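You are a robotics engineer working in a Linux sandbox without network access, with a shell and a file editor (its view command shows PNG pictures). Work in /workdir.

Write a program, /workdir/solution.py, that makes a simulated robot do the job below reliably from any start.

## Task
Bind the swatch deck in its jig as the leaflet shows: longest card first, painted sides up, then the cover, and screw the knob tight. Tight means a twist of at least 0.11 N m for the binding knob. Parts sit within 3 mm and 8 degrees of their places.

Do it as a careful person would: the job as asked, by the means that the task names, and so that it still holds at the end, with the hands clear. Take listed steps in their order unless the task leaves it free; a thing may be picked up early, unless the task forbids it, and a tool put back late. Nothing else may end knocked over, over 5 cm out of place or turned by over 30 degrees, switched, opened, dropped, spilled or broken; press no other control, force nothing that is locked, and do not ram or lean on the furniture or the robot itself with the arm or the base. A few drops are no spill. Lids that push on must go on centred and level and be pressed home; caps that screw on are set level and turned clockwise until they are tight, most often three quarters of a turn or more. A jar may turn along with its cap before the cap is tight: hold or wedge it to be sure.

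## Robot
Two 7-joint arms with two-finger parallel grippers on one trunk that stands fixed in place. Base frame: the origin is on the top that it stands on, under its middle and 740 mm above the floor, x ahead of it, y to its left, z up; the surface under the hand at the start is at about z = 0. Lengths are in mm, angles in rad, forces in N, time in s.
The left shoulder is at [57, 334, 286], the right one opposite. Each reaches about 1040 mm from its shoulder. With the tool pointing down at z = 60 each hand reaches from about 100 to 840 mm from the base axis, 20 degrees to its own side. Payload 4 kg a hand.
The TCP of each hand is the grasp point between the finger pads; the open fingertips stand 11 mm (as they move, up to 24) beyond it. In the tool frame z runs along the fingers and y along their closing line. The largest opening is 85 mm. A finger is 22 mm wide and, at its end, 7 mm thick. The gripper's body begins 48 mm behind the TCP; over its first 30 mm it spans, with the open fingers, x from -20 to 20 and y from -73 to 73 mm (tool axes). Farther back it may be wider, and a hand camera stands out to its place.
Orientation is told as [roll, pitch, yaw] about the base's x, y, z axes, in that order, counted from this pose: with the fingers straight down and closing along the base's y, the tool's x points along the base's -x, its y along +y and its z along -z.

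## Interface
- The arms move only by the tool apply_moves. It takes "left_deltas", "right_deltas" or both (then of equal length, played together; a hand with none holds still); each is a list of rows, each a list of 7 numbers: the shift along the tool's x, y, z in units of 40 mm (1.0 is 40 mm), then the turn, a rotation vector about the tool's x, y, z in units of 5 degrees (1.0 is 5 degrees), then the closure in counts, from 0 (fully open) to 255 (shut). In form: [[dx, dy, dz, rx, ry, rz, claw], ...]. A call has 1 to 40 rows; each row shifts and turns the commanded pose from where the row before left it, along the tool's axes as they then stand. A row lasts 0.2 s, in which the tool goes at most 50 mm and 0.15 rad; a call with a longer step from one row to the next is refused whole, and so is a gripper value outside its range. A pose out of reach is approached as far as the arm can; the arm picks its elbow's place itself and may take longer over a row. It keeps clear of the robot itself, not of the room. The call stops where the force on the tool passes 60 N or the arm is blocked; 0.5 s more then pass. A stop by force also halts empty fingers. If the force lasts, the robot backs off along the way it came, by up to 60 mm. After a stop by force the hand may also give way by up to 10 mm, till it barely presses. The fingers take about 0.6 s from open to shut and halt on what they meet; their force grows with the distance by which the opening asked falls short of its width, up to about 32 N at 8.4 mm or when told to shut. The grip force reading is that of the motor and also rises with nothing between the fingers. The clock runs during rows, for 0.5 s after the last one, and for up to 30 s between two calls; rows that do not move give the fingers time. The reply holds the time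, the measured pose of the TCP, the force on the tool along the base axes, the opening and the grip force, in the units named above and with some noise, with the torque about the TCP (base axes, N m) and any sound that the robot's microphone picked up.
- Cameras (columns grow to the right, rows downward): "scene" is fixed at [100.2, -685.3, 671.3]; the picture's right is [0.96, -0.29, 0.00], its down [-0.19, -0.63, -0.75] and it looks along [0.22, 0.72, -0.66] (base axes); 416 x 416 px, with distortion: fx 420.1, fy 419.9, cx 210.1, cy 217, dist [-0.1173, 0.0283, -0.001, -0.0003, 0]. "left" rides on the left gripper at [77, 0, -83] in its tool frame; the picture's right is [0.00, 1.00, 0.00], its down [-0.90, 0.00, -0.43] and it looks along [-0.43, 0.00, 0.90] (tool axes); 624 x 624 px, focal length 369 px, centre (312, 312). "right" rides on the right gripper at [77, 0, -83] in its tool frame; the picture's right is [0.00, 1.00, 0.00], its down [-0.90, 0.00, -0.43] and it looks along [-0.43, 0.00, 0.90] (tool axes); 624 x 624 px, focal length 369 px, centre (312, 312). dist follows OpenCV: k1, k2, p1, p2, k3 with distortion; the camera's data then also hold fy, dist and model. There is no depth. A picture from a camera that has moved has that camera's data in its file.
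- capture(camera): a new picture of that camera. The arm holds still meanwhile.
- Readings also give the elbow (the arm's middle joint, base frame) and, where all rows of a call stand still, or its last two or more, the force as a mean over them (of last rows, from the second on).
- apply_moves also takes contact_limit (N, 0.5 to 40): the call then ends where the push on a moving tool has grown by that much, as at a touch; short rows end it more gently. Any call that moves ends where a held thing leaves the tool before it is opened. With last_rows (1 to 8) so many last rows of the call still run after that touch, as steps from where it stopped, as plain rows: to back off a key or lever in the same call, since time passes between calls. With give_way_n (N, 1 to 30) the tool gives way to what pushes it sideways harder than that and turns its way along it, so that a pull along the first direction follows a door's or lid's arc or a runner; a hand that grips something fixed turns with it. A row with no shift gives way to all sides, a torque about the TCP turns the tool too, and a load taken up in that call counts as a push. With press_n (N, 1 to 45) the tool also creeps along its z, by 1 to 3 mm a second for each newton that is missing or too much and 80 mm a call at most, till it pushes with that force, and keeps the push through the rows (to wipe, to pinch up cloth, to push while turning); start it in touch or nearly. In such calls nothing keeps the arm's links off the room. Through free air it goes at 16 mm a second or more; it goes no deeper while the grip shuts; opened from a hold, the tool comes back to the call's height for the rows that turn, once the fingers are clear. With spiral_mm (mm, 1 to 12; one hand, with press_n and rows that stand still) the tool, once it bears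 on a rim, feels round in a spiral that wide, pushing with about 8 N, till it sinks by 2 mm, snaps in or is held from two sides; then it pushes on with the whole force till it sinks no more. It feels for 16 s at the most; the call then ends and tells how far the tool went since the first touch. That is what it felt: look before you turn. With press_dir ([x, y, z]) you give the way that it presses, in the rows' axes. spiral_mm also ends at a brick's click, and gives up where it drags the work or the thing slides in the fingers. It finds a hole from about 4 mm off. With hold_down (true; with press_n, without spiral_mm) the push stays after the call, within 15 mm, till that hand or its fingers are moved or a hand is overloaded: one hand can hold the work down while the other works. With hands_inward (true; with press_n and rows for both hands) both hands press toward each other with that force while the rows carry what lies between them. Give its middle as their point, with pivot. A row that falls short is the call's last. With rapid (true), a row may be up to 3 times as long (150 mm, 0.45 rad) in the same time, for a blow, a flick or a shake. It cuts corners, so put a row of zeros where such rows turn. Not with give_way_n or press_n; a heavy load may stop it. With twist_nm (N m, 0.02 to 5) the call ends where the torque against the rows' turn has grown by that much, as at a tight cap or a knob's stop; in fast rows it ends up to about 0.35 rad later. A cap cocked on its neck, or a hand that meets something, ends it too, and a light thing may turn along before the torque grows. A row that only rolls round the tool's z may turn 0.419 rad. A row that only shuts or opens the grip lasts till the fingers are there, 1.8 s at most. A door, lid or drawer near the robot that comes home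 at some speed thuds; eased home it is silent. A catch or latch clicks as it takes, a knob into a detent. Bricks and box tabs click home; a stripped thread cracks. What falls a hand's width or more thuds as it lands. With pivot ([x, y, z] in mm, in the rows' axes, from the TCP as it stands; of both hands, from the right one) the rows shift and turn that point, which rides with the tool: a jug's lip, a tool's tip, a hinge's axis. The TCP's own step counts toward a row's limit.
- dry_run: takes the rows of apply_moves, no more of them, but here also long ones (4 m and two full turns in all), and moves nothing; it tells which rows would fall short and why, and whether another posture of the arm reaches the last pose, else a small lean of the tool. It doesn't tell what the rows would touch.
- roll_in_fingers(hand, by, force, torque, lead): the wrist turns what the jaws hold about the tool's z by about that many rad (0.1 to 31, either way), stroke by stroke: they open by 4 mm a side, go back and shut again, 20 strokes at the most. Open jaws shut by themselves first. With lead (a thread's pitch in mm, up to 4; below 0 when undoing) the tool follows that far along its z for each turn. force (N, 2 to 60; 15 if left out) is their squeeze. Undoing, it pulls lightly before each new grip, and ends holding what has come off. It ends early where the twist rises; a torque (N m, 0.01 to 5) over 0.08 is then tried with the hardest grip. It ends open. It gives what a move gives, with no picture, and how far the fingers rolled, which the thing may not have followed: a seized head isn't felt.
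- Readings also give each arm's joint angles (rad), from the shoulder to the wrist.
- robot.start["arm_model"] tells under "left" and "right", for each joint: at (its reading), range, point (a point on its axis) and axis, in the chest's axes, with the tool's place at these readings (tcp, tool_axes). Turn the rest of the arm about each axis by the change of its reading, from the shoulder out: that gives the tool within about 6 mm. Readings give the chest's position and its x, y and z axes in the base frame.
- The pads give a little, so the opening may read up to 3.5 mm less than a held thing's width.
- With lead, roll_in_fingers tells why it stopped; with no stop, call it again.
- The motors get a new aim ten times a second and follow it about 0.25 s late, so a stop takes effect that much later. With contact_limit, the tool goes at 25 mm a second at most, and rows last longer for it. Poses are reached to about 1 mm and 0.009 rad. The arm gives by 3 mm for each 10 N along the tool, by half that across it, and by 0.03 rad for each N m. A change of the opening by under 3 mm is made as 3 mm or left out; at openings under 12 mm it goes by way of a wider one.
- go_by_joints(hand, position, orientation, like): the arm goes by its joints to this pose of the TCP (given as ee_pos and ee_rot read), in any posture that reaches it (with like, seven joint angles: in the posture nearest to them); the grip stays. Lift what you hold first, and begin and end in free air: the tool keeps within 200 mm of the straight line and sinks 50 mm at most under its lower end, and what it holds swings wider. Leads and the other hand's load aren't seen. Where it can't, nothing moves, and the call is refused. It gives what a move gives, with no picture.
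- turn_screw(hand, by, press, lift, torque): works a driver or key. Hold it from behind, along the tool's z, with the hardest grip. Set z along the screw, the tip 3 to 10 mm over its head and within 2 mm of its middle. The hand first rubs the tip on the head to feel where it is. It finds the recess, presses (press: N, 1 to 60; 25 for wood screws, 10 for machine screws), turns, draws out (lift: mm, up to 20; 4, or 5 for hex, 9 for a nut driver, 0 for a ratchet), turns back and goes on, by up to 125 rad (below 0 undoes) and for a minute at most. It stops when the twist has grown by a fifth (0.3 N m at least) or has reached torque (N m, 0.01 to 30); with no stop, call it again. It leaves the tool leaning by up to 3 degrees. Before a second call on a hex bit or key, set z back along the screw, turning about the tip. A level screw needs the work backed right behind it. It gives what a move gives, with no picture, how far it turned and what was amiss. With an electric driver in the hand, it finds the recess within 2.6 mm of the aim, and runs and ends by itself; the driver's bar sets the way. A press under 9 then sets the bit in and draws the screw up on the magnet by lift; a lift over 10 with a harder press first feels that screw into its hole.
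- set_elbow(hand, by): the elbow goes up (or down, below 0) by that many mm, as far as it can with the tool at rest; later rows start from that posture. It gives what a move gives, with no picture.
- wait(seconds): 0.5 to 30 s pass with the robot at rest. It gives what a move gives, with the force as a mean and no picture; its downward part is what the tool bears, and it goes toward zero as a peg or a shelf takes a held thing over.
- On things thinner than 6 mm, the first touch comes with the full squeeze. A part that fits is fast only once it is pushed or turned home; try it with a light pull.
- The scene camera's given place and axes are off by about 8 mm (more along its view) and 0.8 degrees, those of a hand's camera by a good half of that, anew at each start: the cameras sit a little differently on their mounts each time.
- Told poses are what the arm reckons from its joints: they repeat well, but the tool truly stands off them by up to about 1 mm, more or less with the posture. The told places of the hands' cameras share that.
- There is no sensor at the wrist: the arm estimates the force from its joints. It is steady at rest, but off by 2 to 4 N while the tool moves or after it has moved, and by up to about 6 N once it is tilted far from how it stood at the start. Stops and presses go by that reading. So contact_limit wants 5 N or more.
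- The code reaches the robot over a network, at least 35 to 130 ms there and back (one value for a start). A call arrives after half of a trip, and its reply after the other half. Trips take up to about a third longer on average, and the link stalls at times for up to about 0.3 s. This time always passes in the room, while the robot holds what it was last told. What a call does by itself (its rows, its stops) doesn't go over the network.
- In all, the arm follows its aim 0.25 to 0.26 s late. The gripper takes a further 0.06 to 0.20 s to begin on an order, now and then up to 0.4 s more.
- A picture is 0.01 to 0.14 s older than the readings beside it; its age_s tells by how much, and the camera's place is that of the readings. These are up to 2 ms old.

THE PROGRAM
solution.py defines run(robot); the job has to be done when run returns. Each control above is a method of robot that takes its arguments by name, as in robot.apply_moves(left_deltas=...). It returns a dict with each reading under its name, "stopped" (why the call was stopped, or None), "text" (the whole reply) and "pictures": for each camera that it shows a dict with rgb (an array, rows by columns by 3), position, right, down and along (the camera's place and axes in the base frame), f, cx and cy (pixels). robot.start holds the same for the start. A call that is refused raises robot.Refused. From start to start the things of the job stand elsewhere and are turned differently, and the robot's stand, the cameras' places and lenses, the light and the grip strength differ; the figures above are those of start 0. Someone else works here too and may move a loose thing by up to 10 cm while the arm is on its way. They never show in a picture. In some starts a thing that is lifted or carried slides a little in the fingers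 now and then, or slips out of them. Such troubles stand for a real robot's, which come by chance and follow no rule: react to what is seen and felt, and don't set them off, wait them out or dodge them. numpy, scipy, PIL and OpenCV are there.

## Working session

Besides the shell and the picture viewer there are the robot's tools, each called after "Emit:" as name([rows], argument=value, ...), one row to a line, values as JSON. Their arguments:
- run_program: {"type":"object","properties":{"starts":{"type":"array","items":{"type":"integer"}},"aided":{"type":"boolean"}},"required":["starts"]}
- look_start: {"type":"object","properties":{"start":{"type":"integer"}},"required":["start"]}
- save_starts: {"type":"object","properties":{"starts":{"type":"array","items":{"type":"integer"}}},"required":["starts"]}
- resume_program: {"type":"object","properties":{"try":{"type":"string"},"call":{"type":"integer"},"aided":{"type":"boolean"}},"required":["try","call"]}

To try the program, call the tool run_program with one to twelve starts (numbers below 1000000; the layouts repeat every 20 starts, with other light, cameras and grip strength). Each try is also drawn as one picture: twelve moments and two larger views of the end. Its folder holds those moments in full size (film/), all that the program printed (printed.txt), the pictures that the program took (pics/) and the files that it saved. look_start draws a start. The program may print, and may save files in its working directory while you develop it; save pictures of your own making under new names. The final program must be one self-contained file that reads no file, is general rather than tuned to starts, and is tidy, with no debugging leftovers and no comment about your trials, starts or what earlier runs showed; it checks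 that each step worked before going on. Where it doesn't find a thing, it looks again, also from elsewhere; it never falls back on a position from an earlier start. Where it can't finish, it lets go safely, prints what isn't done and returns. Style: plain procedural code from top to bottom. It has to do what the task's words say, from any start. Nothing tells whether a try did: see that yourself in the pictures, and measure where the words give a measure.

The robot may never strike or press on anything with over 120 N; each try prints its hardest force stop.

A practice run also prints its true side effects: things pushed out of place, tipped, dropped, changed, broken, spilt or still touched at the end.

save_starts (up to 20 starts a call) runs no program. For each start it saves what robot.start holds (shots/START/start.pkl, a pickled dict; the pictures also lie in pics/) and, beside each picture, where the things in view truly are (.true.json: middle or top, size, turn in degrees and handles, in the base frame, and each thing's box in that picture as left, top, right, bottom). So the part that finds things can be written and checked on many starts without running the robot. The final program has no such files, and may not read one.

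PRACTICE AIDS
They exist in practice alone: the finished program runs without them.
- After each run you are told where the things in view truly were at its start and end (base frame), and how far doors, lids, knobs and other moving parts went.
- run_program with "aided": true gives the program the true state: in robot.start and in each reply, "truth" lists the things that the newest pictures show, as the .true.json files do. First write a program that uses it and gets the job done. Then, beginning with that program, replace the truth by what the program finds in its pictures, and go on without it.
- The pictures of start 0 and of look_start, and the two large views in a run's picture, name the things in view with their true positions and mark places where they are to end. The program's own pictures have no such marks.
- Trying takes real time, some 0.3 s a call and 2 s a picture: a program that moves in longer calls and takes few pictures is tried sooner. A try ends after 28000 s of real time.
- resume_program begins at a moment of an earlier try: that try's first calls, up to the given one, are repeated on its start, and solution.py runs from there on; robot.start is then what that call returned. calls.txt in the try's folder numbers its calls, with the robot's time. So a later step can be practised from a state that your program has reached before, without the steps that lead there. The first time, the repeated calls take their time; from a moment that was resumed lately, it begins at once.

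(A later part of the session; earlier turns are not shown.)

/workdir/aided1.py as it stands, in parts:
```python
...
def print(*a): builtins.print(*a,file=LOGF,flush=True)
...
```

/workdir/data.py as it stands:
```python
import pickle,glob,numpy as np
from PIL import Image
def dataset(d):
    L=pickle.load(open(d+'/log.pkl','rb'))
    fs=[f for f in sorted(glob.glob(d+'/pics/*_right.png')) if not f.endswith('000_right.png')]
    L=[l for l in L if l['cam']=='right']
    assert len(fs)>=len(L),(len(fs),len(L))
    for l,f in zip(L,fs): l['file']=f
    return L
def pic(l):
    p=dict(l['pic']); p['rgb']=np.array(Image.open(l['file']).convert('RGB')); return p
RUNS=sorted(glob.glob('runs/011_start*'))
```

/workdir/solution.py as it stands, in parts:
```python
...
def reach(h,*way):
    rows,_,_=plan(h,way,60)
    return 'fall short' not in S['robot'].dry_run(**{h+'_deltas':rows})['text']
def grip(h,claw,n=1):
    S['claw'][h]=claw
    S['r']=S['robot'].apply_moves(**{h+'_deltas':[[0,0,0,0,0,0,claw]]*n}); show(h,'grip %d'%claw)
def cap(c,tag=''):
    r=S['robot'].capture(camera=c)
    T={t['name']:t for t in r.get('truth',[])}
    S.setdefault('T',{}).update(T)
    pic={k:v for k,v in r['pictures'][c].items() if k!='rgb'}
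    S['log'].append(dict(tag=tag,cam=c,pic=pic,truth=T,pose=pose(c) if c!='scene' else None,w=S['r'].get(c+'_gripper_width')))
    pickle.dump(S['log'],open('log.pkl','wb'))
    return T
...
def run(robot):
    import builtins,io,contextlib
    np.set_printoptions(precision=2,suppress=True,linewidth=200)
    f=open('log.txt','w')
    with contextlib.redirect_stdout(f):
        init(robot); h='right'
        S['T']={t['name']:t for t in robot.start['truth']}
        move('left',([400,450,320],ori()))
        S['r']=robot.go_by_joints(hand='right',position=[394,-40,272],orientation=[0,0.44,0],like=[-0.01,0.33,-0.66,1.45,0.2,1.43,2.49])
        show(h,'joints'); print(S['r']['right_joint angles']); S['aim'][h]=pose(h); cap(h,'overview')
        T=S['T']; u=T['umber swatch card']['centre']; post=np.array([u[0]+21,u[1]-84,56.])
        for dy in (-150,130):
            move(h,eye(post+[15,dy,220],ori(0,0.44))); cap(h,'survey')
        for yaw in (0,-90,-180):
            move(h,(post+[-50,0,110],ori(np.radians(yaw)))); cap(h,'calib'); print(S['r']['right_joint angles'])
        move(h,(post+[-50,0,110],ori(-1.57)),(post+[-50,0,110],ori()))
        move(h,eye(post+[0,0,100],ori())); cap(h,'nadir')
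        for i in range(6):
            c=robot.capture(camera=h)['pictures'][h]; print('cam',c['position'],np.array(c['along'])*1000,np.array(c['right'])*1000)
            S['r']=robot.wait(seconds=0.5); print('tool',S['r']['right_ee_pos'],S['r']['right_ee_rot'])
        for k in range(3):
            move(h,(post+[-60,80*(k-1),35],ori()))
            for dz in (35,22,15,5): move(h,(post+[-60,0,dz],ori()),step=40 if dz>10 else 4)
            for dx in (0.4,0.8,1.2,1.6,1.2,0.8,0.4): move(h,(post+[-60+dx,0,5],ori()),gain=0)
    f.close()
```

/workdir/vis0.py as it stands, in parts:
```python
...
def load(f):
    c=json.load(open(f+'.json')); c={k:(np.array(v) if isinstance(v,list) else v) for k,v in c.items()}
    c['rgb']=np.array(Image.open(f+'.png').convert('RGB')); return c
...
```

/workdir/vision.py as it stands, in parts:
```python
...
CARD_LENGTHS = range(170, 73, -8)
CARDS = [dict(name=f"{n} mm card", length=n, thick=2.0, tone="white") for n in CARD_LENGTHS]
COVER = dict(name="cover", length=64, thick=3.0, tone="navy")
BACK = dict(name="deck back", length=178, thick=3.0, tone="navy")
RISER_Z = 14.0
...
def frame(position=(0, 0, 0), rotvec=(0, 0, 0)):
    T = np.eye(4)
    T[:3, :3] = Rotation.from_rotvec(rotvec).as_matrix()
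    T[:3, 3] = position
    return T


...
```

View /workdir/m.png

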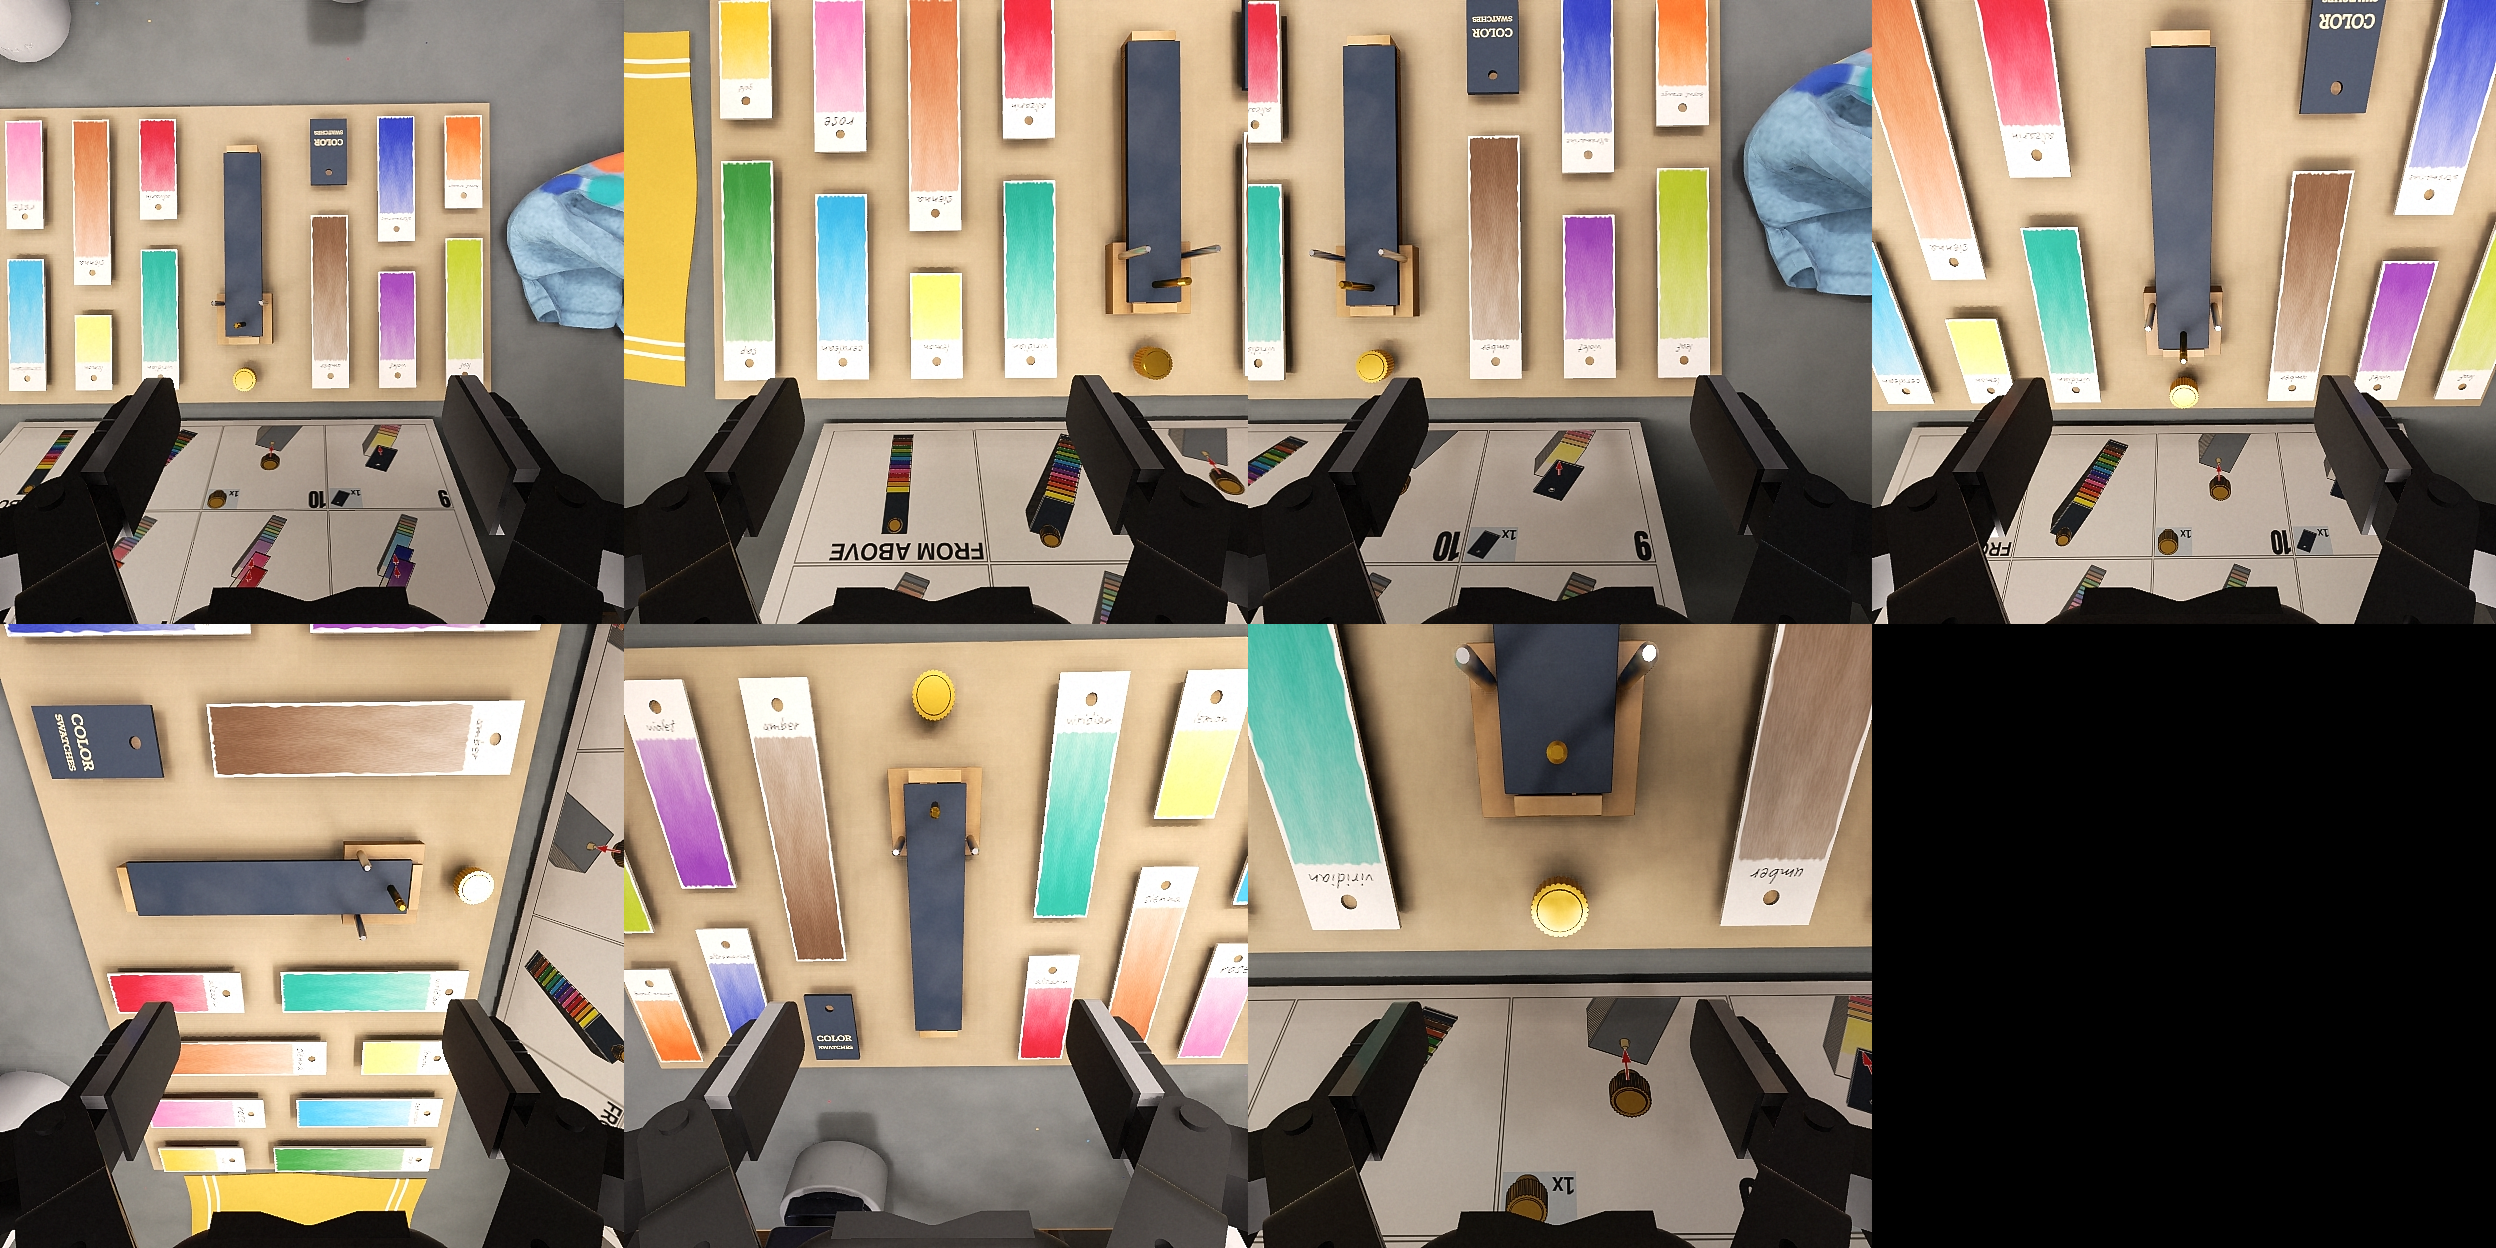

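```bash
cd /workdir
cat > build.py <<'E'
import sys,re
s=open('main.py').read()
if sys.argv[1]=='final':
    s=re.sub(r'(?s)# DEV-BEGIN.*?# DEV-END\n+','',s)
    s=''.join(l for l in s.splitlines(True) if not l.rstrip().endswith('# DEV'))
compile(s,'solution.py','exec'); open('solution.py','w').write(s); print(len(s.splitlines()),'lines')
E
cat > main.py <<'E'
"""Bind the swatch deck with the right hand: cards from long to short, the cover, then the knob.

Lengths are in mm and angles in rad. A pose is a 4 x 4 matrix in the base frame. The frame of a
flat part has its origin in the middle of the hole on the printed face, x toward the head end and
z out of that face. The jig's frame has its origin under the post at z = 0, with the same x.
"""
import cv2
import numpy as np
from scipy import ndimage
from scipy.optimize import least_squares
from scipy.spatial.transform import Rotation

# The kit.
WIDTH = 36.0
HOLE_FROM_HEAD = 12.0
HOLE_RADIUS = 3.1
CARDS = [dict(name=f"{n} mm card", length=n, thick=2.0, tone="white") for n in range(170, 73, -8)]
COVER = dict(name="cover", length=64, thick=3.0, tone="navy")
BACK = dict(name="deck back", length=178, thick=3.0, tone="navy")
BOARD_Z, RISER_Z, BACK_Z, POST_Z = 6.0, 14.0, 21.0, 56.0
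POST_RADIUS = 2.5
KNOB_RADIUS, KNOB_RIM_HEIGHT, THREAD_PITCH = 10.7, 16.0, 0.8
TIGHT_NM = 0.18

# The robot.
FINGERS_DOWN = np.diag([-1.0, 1.0, -1.0, 1.0])
CAMERA_IN_TOOL = np.array([77.0, 0.0, -83.0])
CAMERA_LEAN = 0.44
TIP = 23.0
HALF_FINGER = 11.0
TRAVEL_Z = 95.0
WORK_POSTURE = [0.0, 0.33, -0.66, 1.45, 0.2, 1.43, 2.49]


class NotDone(Exception):
    """A step could not be finished."""


# DEV-BEGIN
import pickle, time
DEV = dict(log=None, pics=[], truth={})
np.set_printoptions(precision=2, suppress=True, linewidth=250)


def note(*a):
    if DEV["log"] is None:
        DEV["log"] = open("log.txt", "w")
    print(*a, file=DEV["log"], flush=True)


def fmt(T):
    return f"{T[:3, 3]} rpy {Rotation.from_matrix(T[:3, :3]).as_euler('xyz', degrees=True)}"


def truth(part):
    for t in DEV["truth"].values():
        if "size" in t and t["size"][1] == (part["length"] if part else 22):
            return f"TRUE {t['centre']} yaw {t.get('yaw')} tilt {t.get('tilt')} z {t.get('foot_top_z')}"
    return ""
# DEV-END


# Poses

def nudges(steps):
    """Poses from rows of shift and rotation vector."""
    steps = np.asarray(steps, float)
    poses = np.tile(np.eye(4), steps.shape[:-1] + (1, 1))
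    poses[..., :3, :3] = Rotation.from_rotvec(steps[..., 3:]).as_matrix()
    poses[..., :3, 3] = steps[..., :3]
    return poses


def shift(x=0.0, y=0.0, z=0.0):
    return nudges([x, y, z, 0, 0, 0])


def turn(yaw=0.0, lean=0.0):
    return nudges([0, 0, 0, 0, 0, yaw]) @ nudges([0, 0, 0, 0, lean, 0])


def carry(poses, points):
    return points @ np.swapaxes(poses[..., :3, :3], -1, -2) + poses[..., None, :3, 3]


def yaw_of(pose):
    """The heading of a pose, from its y axis, within the range that the wrist can turn through."""
    return (np.arctan2(-pose[0, 1], pose[1, 1]) + 4.6) % (2 * np.pi) - 4.6


def tilt_of(pose):
    return np.arccos(np.clip(pose[2, 2], -1, 1))


def apart(a, b):
    return np.linalg.norm(a[:2, 3] - b[:2, 3])


def grid(*axes):
    return np.stack(np.meshgrid(*axes, indexing="ij"), axis=-1).reshape(-1, len(axes))


# Pictures

def make_view(picture, mount):
    """A picture with its camera's corrected pose, and the tones in which the parts stand out."""
    told = shift(*picture["position"])
    axes = np.column_stack([picture[key] for key in ("right", "down", "along")])
    told[:3, :3] = Rotation.from_matrix(axes).as_matrix()
    rgb = cv2.GaussianBlur(np.asarray(picture["rgb"], np.float32), (0, 0), 0.6)
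    red, blue = rgb[..., 0], rgb[..., 2]
    return dict(told=told, pose=told @ mount, f=picture["f"],
                centre=np.array([picture["cx"], picture["cy"]]) - 0.5,
                rgb=rgb, white=rgb.min(axis=2), grey=rgb.mean(axis=2),
                navy=200 * (blue - red) / (blue + red + 20))


def project(view, points):
    local = (points - view["pose"][:3, 3]) @ view["pose"][:3, :3]
    return view["centre"] + view["f"] * local[..., :2] / np.maximum(local[..., 2:], 1)


def on_plane(view, pixel, z):
    ray = view["pose"][:3, :3] @ np.append((pixel - view["centre"]) / view["f"], 1)
    eye = view["pose"][:3, 3]
    return eye + ray * (z - eye[2]) / ray[2]


def sample(view, tone, points):
    """The picture's values at a table of points in space."""
    pixels = project(view, points).astype(np.float32)
    return cv2.remap(view[tone], pixels, None, cv2.INTER_LINEAR, borderMode=cv2.BORDER_REPLICATE)


def top_view(view, tone, z, reach=300):
    """The plane at height z at one pixel a millimetre, its points, and which of them are in view."""
    x, y = np.mgrid[-reach:reach, -reach:reach]
    points = on_plane(view, view["centre"] - [0, 60], z) + np.stack([x, y, 0 * x], axis=-1)
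    seen = (np.abs(project(view, points) - view["centre"]) < view["centre"] - 2).all(axis=-1)
    return sample(view, tone, points), points, seen


def ring(inner, outer):
    n = int(outer)
    radius = np.hypot(*np.mgrid[-n:n + 1, -n:n + 1])
    return ((radius >= inner) & (radius <= outer)).astype(np.uint8)


def spokes(count):
    angles = np.linspace(0, 2 * np.pi, count, endpoint=False)
    return np.column_stack([np.cos(angles), np.sin(angles), 0 * angles])


def peaks(score, points, least, count):
    """The points at the highest local peaks of a score."""
    top = (score == cv2.dilate(score, ring(0, 8))) & (score > least)
    return points[top][np.argsort(-score[top])][:count]


def fit_disc(view, tone, centre, radius, reach):
    """Centre and radius of a level disc (a dark one, or in "rgb" any), and the share of its rim seen."""
    ways = spokes(48)
    terms = np.column_stack([ways[:, :2], np.ones(len(ways))])
    radii = radius + np.linspace(-reach, reach, 61)
    for _ in range(3):
        profiles = sample(view, tone, centre + ways[:, None] * radii[:, None])
        slopes = ndimage.gaussian_filter1d(profiles, 3, axis=1, order=1, mode="nearest")
        rim = radii[(np.linalg.norm(slopes, axis=2) if tone == "rgb" else slopes).argmax(axis=1)]
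        weights = np.ones(len(rim))
        for _ in range(8):
            answer = np.linalg.lstsq(terms * weights[:, None], rim * weights, rcond=None)[0]
            weights = 1 / np.hypot(1, (terms @ answer - rim) / (0.05 * radius))
        centre = centre + [answer[0], answer[1], 0]
    return centre, answer[2], np.mean(weights > 0.5)


def find_holes(view, tone, z):
    flat, points, seen = top_view(view, tone, z)
    depth = cv2.erode(cv2.blur(flat, (3, 3)), ring(5.5, 7)) - cv2.blur(flat, (3, 3))
    discs = [fit_disc(view, tone, point, HOLE_RADIUS, 2.0) for point in peaks(depth * seen, points, 15, 30)]
    return [centre for centre, radius, share in discs if share > 0.5 and 2.0 < radius < 3.8]


def fit_mount(views):
    """How the camera sits off its told pose: the cards' holes must agree between all views."""
    z = RISER_Z + 1.5
    sightings = [(view, project(view, hole)) for view in views for hole in find_holes(view, "white", z)]
    if len(sightings) < 15:
        return None

    def spots(step):
        mount = nudges(step)
        return np.array([on_plane(dict(view, pose=view["told"] @ mount), pixel, z)[:2] for view, pixel in sightings])

    def scatter(step):
        found = spots(step)
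        return np.concatenate([(found - mean @ found).ravel(), step / [50, 50, 50, 0.1, 0.1, 0.1]])

    step = np.zeros(6)
    for gap in (25, 4, 1.5):
        found = spots(step)
        same = np.linalg.norm(found[:, None] - found, axis=-1) < gap
        mean = same / same.sum(axis=1, keepdims=True)
        step = least_squares(scatter, step, x_scale=[1, 1, 1, 0.003, 0.003, 0.003], loss="soft_l1", f_scale=0.3).x
    note("mount", step[:3], step[3:] * 1000, "rms", scatter(step)[:-6].std().round(2), "n", np.sum(same.sum(axis=1) > 2))  # DEV
    return nudges(step) if np.sum(same.sum(axis=1) > 2) >= 15 else None


def outline(part):
    """Points round a part's face (two sides, head, tail, hole) and their outward normals."""
    tail = HOLE_FROM_HEAD - part["length"]
    along, across = np.linspace(tail + 2, HOLE_FROM_HEAD - 2, 30), np.linspace(2 - WIDTH / 2, WIDTH / 2 - 2, 16)
    rows = np.array([(x, side * WIDTH / 2, 0, 0, side, 0) for side in (-1, 1) for x in along]
                    + [(x, y, 0, np.sign(x), 0, 0) for x in (HOLE_FROM_HEAD, tail) for y in across]
                    + [(*HOLE_RADIUS * way, *-way) for way in spokes(12)])
    return rows[:, :3], rows[:, 3:]


def contrasts(view, part, poses):
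    """How clearly each of the outline's five stretches shows at each pose, from -1 to 1."""
    points, normals = outline(part)
    inside = sample(view, part["tone"], carry(poses, points - 0.8 * normals))
    outside = sample(view, part["tone"], carry(poses, points + 1.5 * normals))
    stretches = np.split(np.tanh((inside - outside) / 20), [30, 60, 76, 92], axis=1)
    return np.column_stack([stretch.mean(axis=1) for stretch in stretches])


def best_pose(view, part, poses):
    stretches = contrasts(view, part, poses)
    scores = 0.6 * stretches.mean(axis=1) + 0.4 * stretches[:, :4].min(axis=1)
    return poses[scores.argmax()], scores.max()


def search_pose(view, part, pose, spread):
    """The best match near a pose, by trials about the part's middle that close in round by round."""
    random = np.random.default_rng(0)
    middle = shift(HOLE_FROM_HEAD - part["length"] / 2)
    for shrink in (1.0, 0.6, 0.3, 0.15):
        steps = np.vstack([np.zeros(6), random.normal(size=(1500, 6)) * spread * shrink])
        pose, score = best_pose(view, part, pose @ middle @ nudges(steps) @ np.linalg.inv(middle))
    return pose, score


def rim_pixels(view, part, pose, reach):
    """For each outline point, the pixel of the first clear edge going outward, and whether there is one."""
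    points, normals = outline(part)
    offsets = np.arange(-reach - 0.6, reach + 0.65, 0.1)
    probes = points[:, None] + normals[:, None] * offsets[:, None]
    on_hole = np.linalg.norm(points, axis=1, keepdims=True) < 2 * HOLE_RADIUS
    smear = (np.cross([0, 0, 1], normals) * np.where(on_hole, 0.2, 0.8))[:, None]
    tone = "white" if part["tone"] == "white" else "grey"
    profiles = np.mean([sample(view, tone, carry(pose, probes + k * smear)) for k in (-1, 0, 1)], axis=0)
    slopes = -10 * ndimage.gaussian_filter1d(profiles, 2, axis=1, order=1)[:, 6:-6]
    if part["tone"] == "navy":
        # A dark part is darker than what lies behind it, but lighter than its own side wall.
        sight = carry(np.linalg.inv(pose), view["pose"][None, :3, 3]) - points
        slopes[np.sum(sight * normals, axis=1) < 0.25 * sight[:, 2]] *= -1
    inner = slopes[:, 1:-1]
    clear = inner > np.maximum(8, 0.4 * slopes.max(axis=1, keepdims=True))
    edges = clear & (inner > slopes[:, :-2]) & (inner >= slopes[:, 2:])
    rim = points + normals * offsets[7 + edges.argmax(axis=1), None]
    return project(view, carry(pose, rim)), edges.any(axis=1)


def fit_outline(view, part, pose, spread, pads_at=np.inf):
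    """The pose that fits the edges best, and the share of them that agree. The pads hide some."""
    points, normals = outline(part)
    shown = (np.abs(points[:, 0] - pads_at) > HALF_FINGER + 2) | (normals[:, 1] == 0)

    def misfit(step):
        gaps = np.sum((project(view, carry(pose @ nudges(step), points)) - pixels) * across, axis=1)
        return np.concatenate([gaps[found & shown], 0.5 * step / spread])

    step = np.zeros(6)
    for reach in (2.6, 1.5, 1.0):
        now = pose @ nudges(step)
        pixels, found = rim_pixels(view, part, now, reach)
        along = project(view, carry(now, points + np.cross([0, 0, 1], normals))) - project(view, carry(now, points))
        across = along[:, ::-1] * [1, -1] / np.linalg.norm(along, axis=1, keepdims=True)
        step = least_squares(misfit, step, x_scale=spread, loss="cauchy", f_scale=0.6).x
    return pose @ nudges(step), np.sum(np.abs(misfit(step)[:-6]) < 0.8) / shown.sum()


def find_flat_parts(view, parts):
    """Poses of those parts that lie level on risers, told apart by their length."""
    found = {}
    for tone, thick in {(part["tone"], part["thick"]) for part in parts}:
        for hole in find_holes(view, tone, RISER_Z + thick):
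            poses = shift(*hole) @ nudges(grid([0], [0], [0], [0], [0], np.radians(np.arange(0, 360, 1.5))))
            rough = poses[contrasts(view, dict(COVER, tone=tone), poses)[:, :3].mean(axis=1).argmax()]
            near = [-0.6, 0, 0.6]
            poses = rough @ nudges(grid(near, near, [0], [0], [0], np.radians(np.arange(-2.4, 2.5, 0.4))))
            fits = {part["name"]: best_pose(view, part, poses) for part in parts if part["tone"] == tone}
            name = max(fits, key=lambda key: fits[key][1])
            if fits[name][1] > 0.75:
                found[name] = fits[name][0]
    return found


def find_back(view):
    """The pose of the empty deck back: a navy strip of its size, with the post near one end."""
    flat, points, seen = top_view(view, "navy", BACK_Z)
    for level in (10, 0, 20, -10, 30):
        labels, count = ndimage.label(ndimage.binary_opening((flat > level) & seen, iterations=2))
        for label in np.flatnonzero(np.bincount(labels.ravel())[1:] > 4000) + 1:
            middle, size, angle = cv2.minAreaRect(points[labels == label][:, :2].astype(np.float32))
            if abs(max(size) - BACK["length"]) < 14 and abs(min(size) - WIDTH) < 7:
                yaw = np.radians(angle + 90 * (size[0] < size[1]))
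                ends = [shift(*middle, BACK_Z) @ turn(yaw + half) @ shift(max(size) / 2 - HOLE_FROM_HEAD)
                        for half in (0, np.pi)]
                return min(ends, key=lambda end: sample(view, "navy", end[:3, 3] + 2 * spokes(8)[None]).min())
    return None


def find_discs(view, z, radius):
    """Likely centres of level discs of this radius, of any colour, the clearest first."""
    flat, points, seen = top_view(view, "rgb", z)
    edges = []
    for way in spokes(24)[:, :2]:
        inner, outer = (np.roll(flat, np.round(-r * way).astype(int), axis=(0, 1)) for r in (radius - 1.5, radius + 1.8))
        edges.append(np.tanh(np.linalg.norm(inner - outer, axis=2) / 50))
    return peaks(np.sort(edges, axis=0)[2:10].mean(axis=0) * seen, points, 0.3, 3)


# The hand

def tool_pose(reading, side="right"):
    pose = shift(*reading[side + "_ee_pos"])
    pose[:3, :3] = Rotation.from_euler("xyz", reading[side + "_ee_rot"]).as_matrix()
    return pose @ FINGERS_DOWN


def rows_through(start, poses, claw, step):
    rows = []
    for end in poses:
        spin = Rotation.from_matrix(start[:3, :3].T @ end[:3, :3]).as_rotvec()
        way = start[:3, :3].T @ (end[:3, 3] - start[:3, 3])
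        count = int(np.ceil(max(np.linalg.norm(way) / step, np.linalg.norm(spin) / 0.13, 1)))
        for i in range(count):
            part_way = Rotation.from_rotvec(-spin * i / count).apply(way) / count
            rows.append([*map(float, part_way / 40), *map(float, np.degrees(spin) / count / 5), claw])
        start = end
    return rows


def move(hand, *poses, step=40, **limits):
    """Goes through the poses and tells whether the tool got to the last one."""
    rows = rows_through(hand["aim"], poses, hand["claw"], step)
    for first in range(0, len(rows), 40):
        hand["reading"] = hand["robot"].apply_moves(right_deltas=rows[first:first + 40], **limits)
        if hand["reading"]["stopped"]:
            break
    tool = tool_pose(hand["reading"])
    error = np.linalg.inv(poses[-1]) @ tool
    error = np.concatenate([error[:3, 3], Rotation.from_matrix(error[:3, :3]).as_rotvec()])
    there = not hand["reading"]["stopped"] and np.linalg.norm(error[:3]) < 4 and np.linalg.norm(error[3:]) < 0.04
    # Rows count from the commanded pose, which no reading tells: follow it, corrected a little each time.
    hand["aim"] = poses[-1] @ nudges(0.2 * error) if there else tool
    if not there: note("   MOVE", fmt(poses[-1] @ FINGERS_DOWN), "err", error[:3], error[3:] * 1000, hand["reading"]["right_wrist_force"], hand["reading"]["stopped"])  # DEV
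    return there


def lower(hand, pose, step=3):
    """Goes straight down to a pose, and stops at a touch."""
    return move(hand, pose, step=step, contact_limit=8)


def route(hand, pose):
    """The way to a pose: up to travelling height, across with the wrist turning within its range, down."""
    start, end = (shift(z=max(0, TRAVEL_Z - p[2, 3])) @ p for p in (hand["aim"], pose))
    swing = yaw_of(end) - yaw_of(start)
    way = [start]
    if abs(swing) > 2:
        way.append(shift(*(start[:3, 3] + end[:3, 3]) / 2) @ turn(swing / 2) @ shift(*-start[:3, 3]) @ start)
    return way + [end, pose]


def reachable(hand, *poses):
    rows = rows_through(hand["aim"], poses, hand["claw"], 150)
    return len(rows) <= 40 and "fall short" not in hand["robot"].dry_run(right_deltas=rows)["text"]


def travel(hand, pose):
    return move(hand, *route(hand, pose))


def rise(hand):
    return move(hand, shift(z=max(0, TRAVEL_Z - hand["aim"][2, 3])) @ hand["aim"])


def claw_for(opening):
    return 255 * (1 - opening / 85)


def set_fingers(hand, opening):
    hand["claw"] = claw_for(opening)
    hand["reading"] = hand["robot"].apply_moves(right_deltas=[[0, 0, 0, 0, 0, 0, hand["claw"]]])


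def holds(hand, width):
    return abs(hand["reading"]["right_gripper_width"] - width) < 3


def look(hand):
    hand["reading"] = hand["robot"].wait(seconds=0.5)
    reply = hand["robot"].capture(camera="right")  # DEV
    DEV["truth"].update({t["name"]: t for t in reply.get("truth", [])})  # DEV
    DEV["pics"].append(dict(cam="right", tag=DEV.get("tag"), pic={k: v for k, v in reply["pictures"]["right"].items() if k != "rgb"}, mount=hand["mount"], tool=tool_pose(hand["reading"]), truth=dict(DEV["truth"])))  # DEV
    pickle.dump(DEV["pics"], open("log.pkl", "wb")); note("  pic", len(DEV["pics"]) - 1, "t", hand["reading"]["time"])  # DEV
    return make_view(reply["pictures"]["right"], hand["mount"])  # DEV
    return make_view(hand["robot"].capture(camera="right")["pictures"]["right"], hand["mount"])


def look_from(hand, eye, lean=CAMERA_LEAN):
    """A picture with the camera at this pose's place; at the usual lean it looks straight down."""
    travel(hand, eye @ turn(lean=lean) @ FINGERS_DOWN @ shift(*-CAMERA_IN_TOOL))
    return look(hand)


# Getting ready

def make_room(robot):
    """Parks the left hand, and brings the right arm into a posture that reaches the whole board."""
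    parked = shift(400, 450, 320) @ FINGERS_DOWN
    robot.apply_moves(left_deltas=rows_through(tool_pose(robot.start, "left"), [parked], 0, 40))
    reading = robot.go_by_joints(hand="right", position=[394, -40, 272], orientation=[0, CAMERA_LEAN, 0],
                                 like=WORK_POSTURE)
    return dict(robot=robot, reading=reading, aim=tool_pose(reading), claw=0, mount=np.eye(4))


def survey(hand):
    """Finds the jig, calibrates the camera on the cards, and gives the bench: the jig and where the parts lie."""
    for x, y in ((360, -40), (400, 100), (400, -180), (460, -40), (300, -40)):
        overview = look_from(hand, shift(x, y, 380))
        back = find_back(overview)
        if back is not None:
            break
    else:
        raise NotDone("the deck back was not found, so nothing is bound")
    jig = shift(z=-BACK_Z) @ back
    views = [look_from(hand, jig @ shift(25, y, 306)) for y in (-150, 130)]
    for x in (-50, -20, -80):
        for yaw in (0, -np.pi / 2, -np.pi):
            travel(hand, jig @ shift(x, 0, 166) @ turn(yaw) @ FINGERS_DOWN)
            views.append(look(hand))
        mount = fit_mount(views)
        if mount is not None:
            break
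    else:
        raise NotDone("too few cards were seen to calibrate the camera, so nothing is bound")
    hand["mount"] = mount
    for view in [overview] + views:
        view["pose"] = view["told"] @ mount
    back = find_back(overview)
    if back is not None:
        jig = shift(z=-BACK_Z) @ back
    places = {}
    for view in [overview] + views[:2]:
        places.update(find_flat_parts(view, CARDS + [COVER]))
    note("jig", fmt(jig), "found", len(places))  # DEV
    return dict(jig=jig, places=places, risers=dict(places), top=BACK_Z, top_part=BACK)


def measure_post(hand, bench):
    """Sets the jig's origin on the post, as seen from straight above with the tool upright."""
    for height in (100, 100, 120, 90):
        view = look_from(hand, bench["jig"] @ shift(z=POST_Z + height) @ turn() @ shift(*mount_offset(hand)), lean=0)
        guess = (bench["jig"] @ shift(z=POST_Z - 1))[:3, 3]
        centre, radius, share = fit_disc(view, bench["top_part"]["tone"], guess, POST_RADIUS + 0.5, 2.4)
        note("post", centre, "r %.2f share %.2f" % (radius, share), "eye", view["pose"][:3, 3])  # DEV
        if share > 0.6 and 1.9 < radius < 3.4:
            bench["jig"][:2, 3] = centre[:2]
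            if apart(view["pose"], bench["jig"]) < 2.5:
                return
    raise NotDone("the post was not found")


def mount_offset(hand):
    """How far the camera's told place lies from its true one, with the tool upright."""
    along = (turn(lean=-CAMERA_LEAN) @ turn(np.pi / 2) @ FINGERS_DOWN @ turn(np.pi))[:3, :3]
    return -along @ hand["mount"][:3, 3]


# Cards and cover

def grip_distance(part, lean=0.0):
    """How far behind the hole the pads go: at the middle, but clear of the jig's pins."""
    return max(part["length"] / 2 - HOLE_FROM_HEAD, 38 + 6 * np.tan(lean))


def grasp_on(part, lean):
    """The tool's pose in the part's frame for a grip by the long edges, the tips just below the part."""
    depth = (7 if part is COVER else 8) - HALF_FINGER * np.sin(lean)
    return shift(-grip_distance(part, lean), 0, -depth) @ turn(lean=lean) @ FINGERS_DOWN @ shift(z=-TIP)


def plan_grasp(hand, part, place):
    for lean in np.radians([0, 8, 14, 20, 28]):
        grasp = place @ grasp_on(part, lean)
        if reachable(hand, *route(hand, grasp)):
            return grasp_on(part, lean)
    raise NotDone(f"the {part['name']} is out of reach")


def see_lying(view, part, place):
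    """The exact pose of a part that is expected to lie level near this place, or None."""
    rough, score = search_pose(view, part, place, np.array([1.5, 1.5, 0, 0, 0, 0.02]))
    pose, share = fit_outline(view, part, rough, np.array([2, 2, 0.05, 0.001, 0.001, 0.03]))
    note("lying", fmt(pose), "score %.2f share %.2f" % (score, share), truth(part))  # DEV
    return pose if score > 0.6 and share > 0.5 else None


def see_held(hand, part, held):
    """The pose of the held part in the tool's frame, or None if it isn't there."""
    view = look(hand)
    if not holds(hand, WIDTH):
        note("NOT HELD", hand["reading"]["right_gripper_width"], truth(part))  # DEV
        return None
    tool = tool_pose(hand["reading"])
    pads_at = (np.linalg.inv(held) @ shift(z=TIP - 7))[0, 3]
    best, best_share = None, 0.5
    for slack in (0.2, 1, 3):
        rough, score = search_pose(view, part, tool @ held, np.array([1.5 * slack, 0.6, 2.5 * slack, 0.02, 0.06 * slack, 0.005]))
        pose, share = fit_outline(view, part, rough, np.array([2, 2, 2, 0.05, 0.05, 0.03]), pads_at)
        note("held", slack, fmt(pose), "change", fmt(np.linalg.inv(tool @ held) @ pose), "score %.2f share %.2f" % (score, share), truth(part))  # DEV
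        if score > 0.6 and share > best_share:
            best, best_share = np.linalg.inv(tool) @ pose, share
            if share > 0.65:
                break
    return best


def look_for(hand, bench, part):
    """Looks over the board from several sides until the part is seen."""
    for x, y in ((25, -150), (25, 130), (-70, 0), (-70, -250), (-70, 230), (90, -200), (90, 180)):
        view = look_from(hand, bench["jig"] @ shift(x, y, 306))
        found = find_flat_parts(view, CARDS + [COVER])
        if part["name"] in found:
            return found[part["name"]]
    raise NotDone(f"the {part['name']} was not found")


def pick_part(hand, bench, part):
    """Takes a part by its long edges; gives its pose in the tool's frame, or None."""
    place = bench["places"].pop(part["name"], None)
    if place is None:
        place = look_for(hand, bench, part)
    grasp = plan_grasp(hand, part, place)
    hand["claw"] = claw_for(50)
    travel(hand, shift(z=60) @ place @ grasp)
    place = see_lying(look(hand), part, place)
    if place is None or not move(hand, shift(z=50) @ place @ grasp, shift(z=18) @ place @ grasp):
        return None
    lower(hand, place @ grasp, step=4)
    held = np.linalg.inv(tool_pose(hand["reading"])) @ place
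    if held[2, 3] < np.linalg.inv(grasp)[2, 3] + 3:
        set_fingers(hand, 0)
        note("grip", hand["reading"]["right_gripper_width"], hand["reading"]["right_grasp_force"], "lean", np.degrees(tilt_of(grasp @ FINGERS_DOWN)).round())  # DEV
        if holds(hand, WIDTH):
            rise(hand)
            return held
        set_fingers(hand, 50)
    rise(hand)
    return None


def over_post(bench, part, held, z):
    """The tool's pose that has the held part level on the post's axis, its underside at z."""
    return bench["jig"] @ shift(z=z + part["thick"]) @ np.linalg.inv(held)


def overhang(part, held):
    """How far the fingertips reach below the underside of the held part."""
    corners = np.array([(x, y, TIP) for x in (-HALF_FINGER, HALF_FINGER) for y in (-WIDTH / 2, WIDTH / 2)])
    return -carry(np.linalg.inv(held), corners)[:, 2].min() - part["thick"]


def thread_part(hand, bench, part, held):
    """Lowers the held part over the post and lets it go. If it stays in the hand, gives its pose there."""
    for _ in range(3):
        travel(hand, over_post(bench, part, held, POST_Z + 16))
        seen = see_held(hand, part, held)
        if seen is None:
            return held if holds(hand, WIDTH) else None
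        held = seen
        if not -0.15 < np.arcsin(held[0, 2]) < 0.55:
            return held
        lowest = bench["top"] + max(overhang(part, held) + 0.7, 1)
        if not move(hand, over_post(bench, part, held, POST_Z + 12), over_post(bench, part, held, POST_Z + 4)):
            continue
        lower(hand, over_post(bench, part, held, max(POST_Z - 5, lowest)), step=2)
        seen = see_held(hand, part, held)
        if seen is None:
            return held if holds(hand, WIDTH) else None
        held = seen
        hole = tool_pose(hand["reading"]) @ held
        note("hole - post", (np.linalg.inv(bench["jig"]) @ hole)[:3, 3], "force", hand["reading"]["right_wrist_force"], "lowest %.1f" % lowest)  # DEV
        if hole[2, 3] - part["thick"] < POST_Z - 2.5 and apart(hole, bench["jig"]) < 2.5:
            for _ in range(2):
                rest = (hand["aim"] @ held)[2, 3] - part["thick"] - bench["top"] - max(overhang(part, held) + 0.7, 1)
                if rest < 1 or lower(hand, shift(z=-rest) @ hand["aim"], step=4):
                    break
            set_fingers(hand, 42)
            return None
        note("MISS")  # DEV
    return held


def put_back(hand, bench, part, held):
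    """Lays the held part on its riser again, for a fresh grip."""
    note("PUT BACK")  # DEV
    place = bench["risers"].get(part["name"], next(iter(bench["risers"].values())))
    rest = place @ shift(z=max(0.5, overhang(part, held) + BOARD_Z + 1 - RISER_Z)) @ np.linalg.inv(held)
    if travel(hand, shift(z=20) @ rest):
        lower(hand, rest)
    set_fingers(hand, 50)
    rise(hand)
    bench["places"][part["name"]] = place


def lies_on_stack(hand, bench, part):
    """Whether the part lies flat on the stack with its hole on the post."""
    wanted = bench["jig"] @ shift(z=bench["top"] + part["thick"])
    hand["claw"] = claw_for(50)
    for back, height in ((0, 60), (-20, 90)):
        travel(hand, wanted @ shift(back, 0, height) @ grasp_on(part, 0))
        view = look(hand)
        rough, score = search_pose(view, part, wanted, np.array([0.7, 1.5, 0.3, 0, 0, 0.02]))
        pose, share = fit_outline(view, part, rough, np.array([2, 2, 0.5, 0.005, 0.01, 0.03]))
        note("stacked", fmt(np.linalg.inv(wanted) @ pose), "score %.2f share %.2f" % (score, share), truth(part))  # DEV
        if score > 0.5 and share > 0.5 and apart(pose, wanted) < 3 and abs(pose[2, 3] - wanted[2, 3]) < 2.5:
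            bench.update(top=wanted[2, 3], top_part=part)
            if apart(pose, wanted) > 1.2:
                measure_post(hand, bench)
            return True
    return False


def stack_part(hand, bench, part):
    note("=====", part["name"]); DEV["tag"] = part["name"]  # DEV
    for _ in range(6):
        held = pick_part(hand, bench, part)
        if held is None:
            continue
        held = thread_part(hand, bench, part, held)
        if held is not None:
            put_back(hand, bench, part, held)
            measure_post(hand, bench)
            continue
        set_fingers(hand, 42)
        rise(hand)
        if lies_on_stack(hand, bench, part):
            return
    raise NotDone(f"the {part['name']} is not on the post")


def square_deck(hand, bench):
    """Lines all the cards up with the jig by closing the fingers on the sides of the stack."""
    note("===== square"); DEV["tag"] = "square"  # DEV
    squeeze = bench["jig"] @ shift(-44, 0, BACK_Z - 1.5 + TIP) @ FINGERS_DOWN
    hand["claw"] = claw_for(54)
    if travel(hand, shift(z=40) @ squeeze) and lower(hand, squeeze, step=5):
        set_fingers(hand, WIDTH - 4)
        note("squeeze", hand["reading"]["right_gripper_width"], hand["reading"]["right_grasp_force"], hand["reading"]["right_wrist_force"])  # DEV
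        set_fingers(hand, 50)
    rise(hand)


# The knob

def see_knob(hand, spot):
    """The middle of the knob's rim, measured from straight above this spot, or None."""
    for _ in range(3):
        view = look_from(hand, shift(*spot) @ shift(z=135) @ shift(*mount_offset(hand)), lean=0)
        near = [disc for disc in find_discs(view, spot[2], KNOB_RADIUS) if np.linalg.norm(disc - spot) < 12]
        if not near:
            return None
        spot, radius, share = fit_disc(view, "rgb", near[0], KNOB_RADIUS, 1.8)
        note("knob", spot, "r %.2f share %.2f" % (radius, share), truth(None))  # DEV
        if share < 0.6 or abs(radius - KNOB_RADIUS) > 1:
            return None
        if apart(view["pose"], shift(*spot)) < 6:
            return spot
    return None


def find_knob(hand, bench):
    for x, y in ((50, 0), (30, -120), (30, 120), (-80, 0), (-80, -200), (-80, 180), (110, 0)):
        view = look_from(hand, bench["jig"] @ shift(x + 30, y, 240))
        for disc in find_discs(view, BOARD_Z + KNOB_RIM_HEIGHT, KNOB_RADIUS):
            spot = see_knob(hand, disc)
            if spot is not None:
                return spot
    raise NotDone("the knob was not found")


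def clearance(bench, tool, opening):
    """The least gap between the open fingers at this pose and the jig or a riser."""
    points = carry(tool, np.array([(x * half, side * (opening / 2 + y * thick), TIP - up)
                                   for up, half, thick in ((0, 11, 7), (12, 11, 9), (25, 11, 13), (40, 14, 25))
                                   for x in (-1, -0.5, 0, 0.5, 1) for y in (0, 0.5, 1) for side in (-1, 1)]))
    boxes = [(bench["jig"], -30, 20, 26, BACK_Z), (bench["jig"], -175, 13, 20, bench["top"]),
             (bench["jig"], -23, -17, 24, POST_Z)]
    boxes += [(bench["risers"][part["name"]], HOLE_FROM_HEAD - part["length"], HOLE_FROM_HEAD, 8, RISER_Z)
              for part in CARDS + [COVER] if part["name"] in bench["risers"]]
    gaps = []
    for pose, rear, front, half, top in boxes:
        x, y, _ = carry(np.linalg.inv(pose), points).T
        gaps.append(np.max([rear - x, x - front, np.abs(y) - half, points[:, 2] - top], axis=0).min())
    return min(gaps)


def pick_knob(hand, bench):
    """Takes the knob by its knurl from above; tells whether it is in the hand."""
    spot = find_knob(hand, bench)
    yaws = np.radians([0, -15, 15, -30, 30, -45, 45, -60, 60, -75, -90, -105])
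    grasps = [shift(*spot) @ shift(z=TIP - 11) @ turn(yaw) @ FINGERS_DOWN for yaw in yaws]
    grasp = max(grasps, key=lambda pose: min(clearance(bench, pose, 34), 4))
    note("knob grasp", fmt(grasp @ FINGERS_DOWN), "clearance", clearance(bench, grasp, 34))  # DEV
    hand["claw"] = claw_for(34)
    if travel(hand, shift(z=50) @ grasp):
        lower(hand, grasp, step=5)
        if hand["aim"][2, 3] < grasp[2, 3] + 3:
            set_fingers(hand, 0)
            note("grip", hand["reading"]["right_gripper_width"])  # DEV
            if not holds(hand, 22):
                set_fingers(hand, 34)
    rise(hand)
    return holds(hand, 22)


def roll(hand, turns):
    """Rolls the knob in the fingers; gives the turns made and whether the twist rose to tight."""
    reading = hand["robot"].roll_in_fingers(hand="right", by=2 * np.pi * turns, force=25, torque=TIGHT_NM,
                                            lead=THREAD_PITCH * np.sign(turns))
    hand.update(reading=reading, aim=tool_pose(reading), claw=claw_for(reading["right_gripper_width"]))
    note("roll", reading["fingers rolled"], reading["strokes"], reading["stopped"], fmt(hand["aim"] @ FINGERS_DOWN), reading["right_wrist_force"], reading["right_gripper_width"])  # DEV
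    return abs(reading["fingers rolled"]) / (2 * np.pi), "torque asked for" in (reading["stopped"] or "")


def screw_knob(hand, bench):
    """Sets the held knob on the post and turns it until it is tight; tells whether it is."""
    seat = bench["jig"] @ shift(z=POST_Z + KNOB_RIM_HEIGHT + TIP - 11) @ FINGERS_DOWN
    travel(hand, shift(z=14) @ seat)
    look(hand)  # DEV
    move(hand, shift(z=7) @ seat)
    touched = not move(hand, shift(z=-7) @ seat, step=1.5, contact_limit=6)
    note("seat", hand["aim"][2, 3] - seat[2, 3], touched, truth(None))  # DEV
    if not touched or not holds(hand, 22):
        return False
    turned, tight = 0, False
    for _ in range(6):
        made, tight = roll(hand, 2)
        turned += made
        if tight:
            break
    return tight and turned > 3 and roll(hand, 0.5)[1]


def fit_knob(hand, bench):
    note("===== knob"); DEV["tag"] = "knob"  # DEV
    for _ in range(4):
        if pick_knob(hand, bench):
            tight = screw_knob(hand, bench)
            set_fingers(hand, 40)
            move(hand, shift(z=30) @ hand["aim"])
            if tight:
                return
    raise NotDone("the knob is not screwed tight")


def run(robot):
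    hand = make_room(robot)
    try:
        bench = survey(hand)
        measure_post(hand, bench)
        for part in CARDS + [COVER]:
            stack_part(hand, bench, part)
        square_deck(hand, bench)
        measure_post(hand, bench)
        fit_knob(hand, bench)
        square_deck(hand, bench)
        look_from(hand, bench["jig"] @ shift(-40, 0, 220))  # DEV
        print("The deck is bound and the knob is tight.")
    except (NotDone, robot.Refused) as trouble:
        print("Not done:", trouble)
    move(hand, shift(z=max(0, 200 - hand["aim"][2, 3])) @ hand["aim"])
E
python3 - <<'E'
import sys; sys.argv=['x']
from main import *
from data import *
# check mount_offset axes against a real upright picture
L=dataset('runs/012_start11'); l=[l for l in L if l['tag']=='nadir'][0]
v=make_view(pic(l),np.eye(4)); print(v['told'][:3,:3]); print((turn(lean=-CAMERA_LEAN) @ turn(np.pi / 2) @ FINGERS_DOWN @ turn(np.pi))[:3, :3])
for d in RUNS+['runs/012_start11']:
    L=dataset(d); b=find_back(make_view(pic(L[0]),np.eye(4))); u=L[0]['truth']['umber swatch card']['centre']
    print(d,None if b is None else fmt(b),u[0]+21,u[1]-84)
M=pickle.load(open('mounts.pkl','rb'))
for d in RUNS:
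    L=dataset(d)
    for l in L:
        if l['tag'] in('overview','above knob'):
            v=make_view(pic(l),nudges(M[d])); print(d,l['tag'],find_discs(v,22,10.7)[:,:2].round().tolist(),l['truth']['binding knob']['centre'])
E
```

```text
[[ 0.    0.9   0.43]
 [ 1.   -0.    0.  ]
 [ 0.    0.43 -0.9 ]]
[[ 0.    0.9   0.43]
 [ 1.   -0.    0.  ]
 [ 0.    0.43 -0.9 ]]
runs/011_start0 [430.62  -8.    21.  ] rpy [ 0.   0.  -0.8] 425.0 -7.0
runs/011_start10 [369.17 -56.2   21.  ] rpy [ 0.  0. -0.] 375.0 -57.0
runs/011_start11 [ 371.35 -106.44   21.  ] rpy [0.   0.   0.51] 375.0 -107.0
runs/011_start12 [ 419.81 -108.64   21.  ] rpy [0. 0. 0.] 425.0 -107.0
runs/011_start4 [428.16  37.94  21.  ] rpy [ 0.  0. -0.] 425.0 43.0
runs/011_start5 [432.48 -61.7   21.  ] rpy [ 0.  0. -0.] 425.0 -57.0
runs/011_start6 [ 379.22 -103.03   21.  ] rpy [0. 0. 0.] 375.0 -107.0
runs/011_start7 [424.64  -4.47  21.  ] rpy [ 0.  0. -0.] 425.0 -7.0
runs/011_start8 [379.79 -55.57  21.  ] rpy [0. 0. 0.] 375.0 -57.0
runs/011_start9 [373.   -58.42  21.  ] rpy [ 0.  0. -0.] 375.0 -57.0
runs/012_start11 [ 371.15 -107.27   21.  ] rpy [ 0.  0. -0.] 375.0 -107.0
runs/011_start0 overview [[492.0, 25.0], [573.0, -3.0], [252.0, -332.0]] [491.0, 25.0, 15.0]
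runs/011_start0 above knob [[491.0, 25.0], [582.0, -132.0], [596.0, -144.0]] [491.0, 25.0, 15.0]
runs/011_start10 overview [[436.0, -99.0], [514.0, -113.0], [595.0, 10.0]] [436.0, -98.0, 15.0]
runs/011_start10 above knob [[434.0, -99.0], [538.0, -108.0], [527.0, -104.0]] [436.0, -98.0, 15.0]
runs/011_start11 overview [[571.0, 53.0], [429.0, -107.0], [484.0, 31.0]] [429.0, -107.0, 15.0]
runs/011_start12 overview [[468.0, -101.0], [565.0, -109.0], [539.0, -194.0]] [468.0, -102.0, 15.0]
runs/011_start4 overview [[570.0, -44.0], [566.0, 67.0], [465.0, 49.0]] [466.0, 50.0, 15.0]
runs/011_start4 above knob [[467.0, 49.0], [593.0, 62.0], [359.0, 29.0]] [466.0, 50.0, 15.0]
runs/011_start5 overview [[564.0, -28.0], [480.0, -56.0], [566.0, -140.0]] [479.0, -57.0, 15.0]
runs/011_start5 above knob [[480.0, -56.0], [546.0, 83.0], [658.0, -79.0]] [479.0, -57.0, 15.0]
runs/011_start6 overview [[575.0, 51.0], [423.0, -136.0], [557.0, -316.0]] [421.0, -136.0, 15.0]
runs/011_start6 above knob [[422.0, -135.0], [311.0, -89.0], [311.0, -114.0]] [421.0, -136.0, 15.0]
runs/011_start7 overview [[480.0, -7.0], [571.0, -81.0], [555.0, -71.0]] [479.0, -7.0, 15.0]
runs/011_start7 above knob [[479.0, -8.0], [705.0, 52.0], [707.0, -55.0]] [479.0, -7.0, 15.0]
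runs/011_start8 overview [[513.0, -142.0], [429.0, -57.0], [489.0, 80.0]] [429.0, -57.0, 15.0]
runs/011_start8 above knob [[428.0, -58.0], [538.0, -24.0], [500.0, 81.0]] [429.0, -57.0, 15.0]
runs/011_start9 overview [[434.0, -20.0], [516.0, -112.0], [591.0, 11.0]] [433.0, -21.0, 15.0]
runs/011_start9 above knob [[435.0, -21.0], [692.0, -167.0], [537.0, 1.0]] [433.0, -21.0, 15.0]
```

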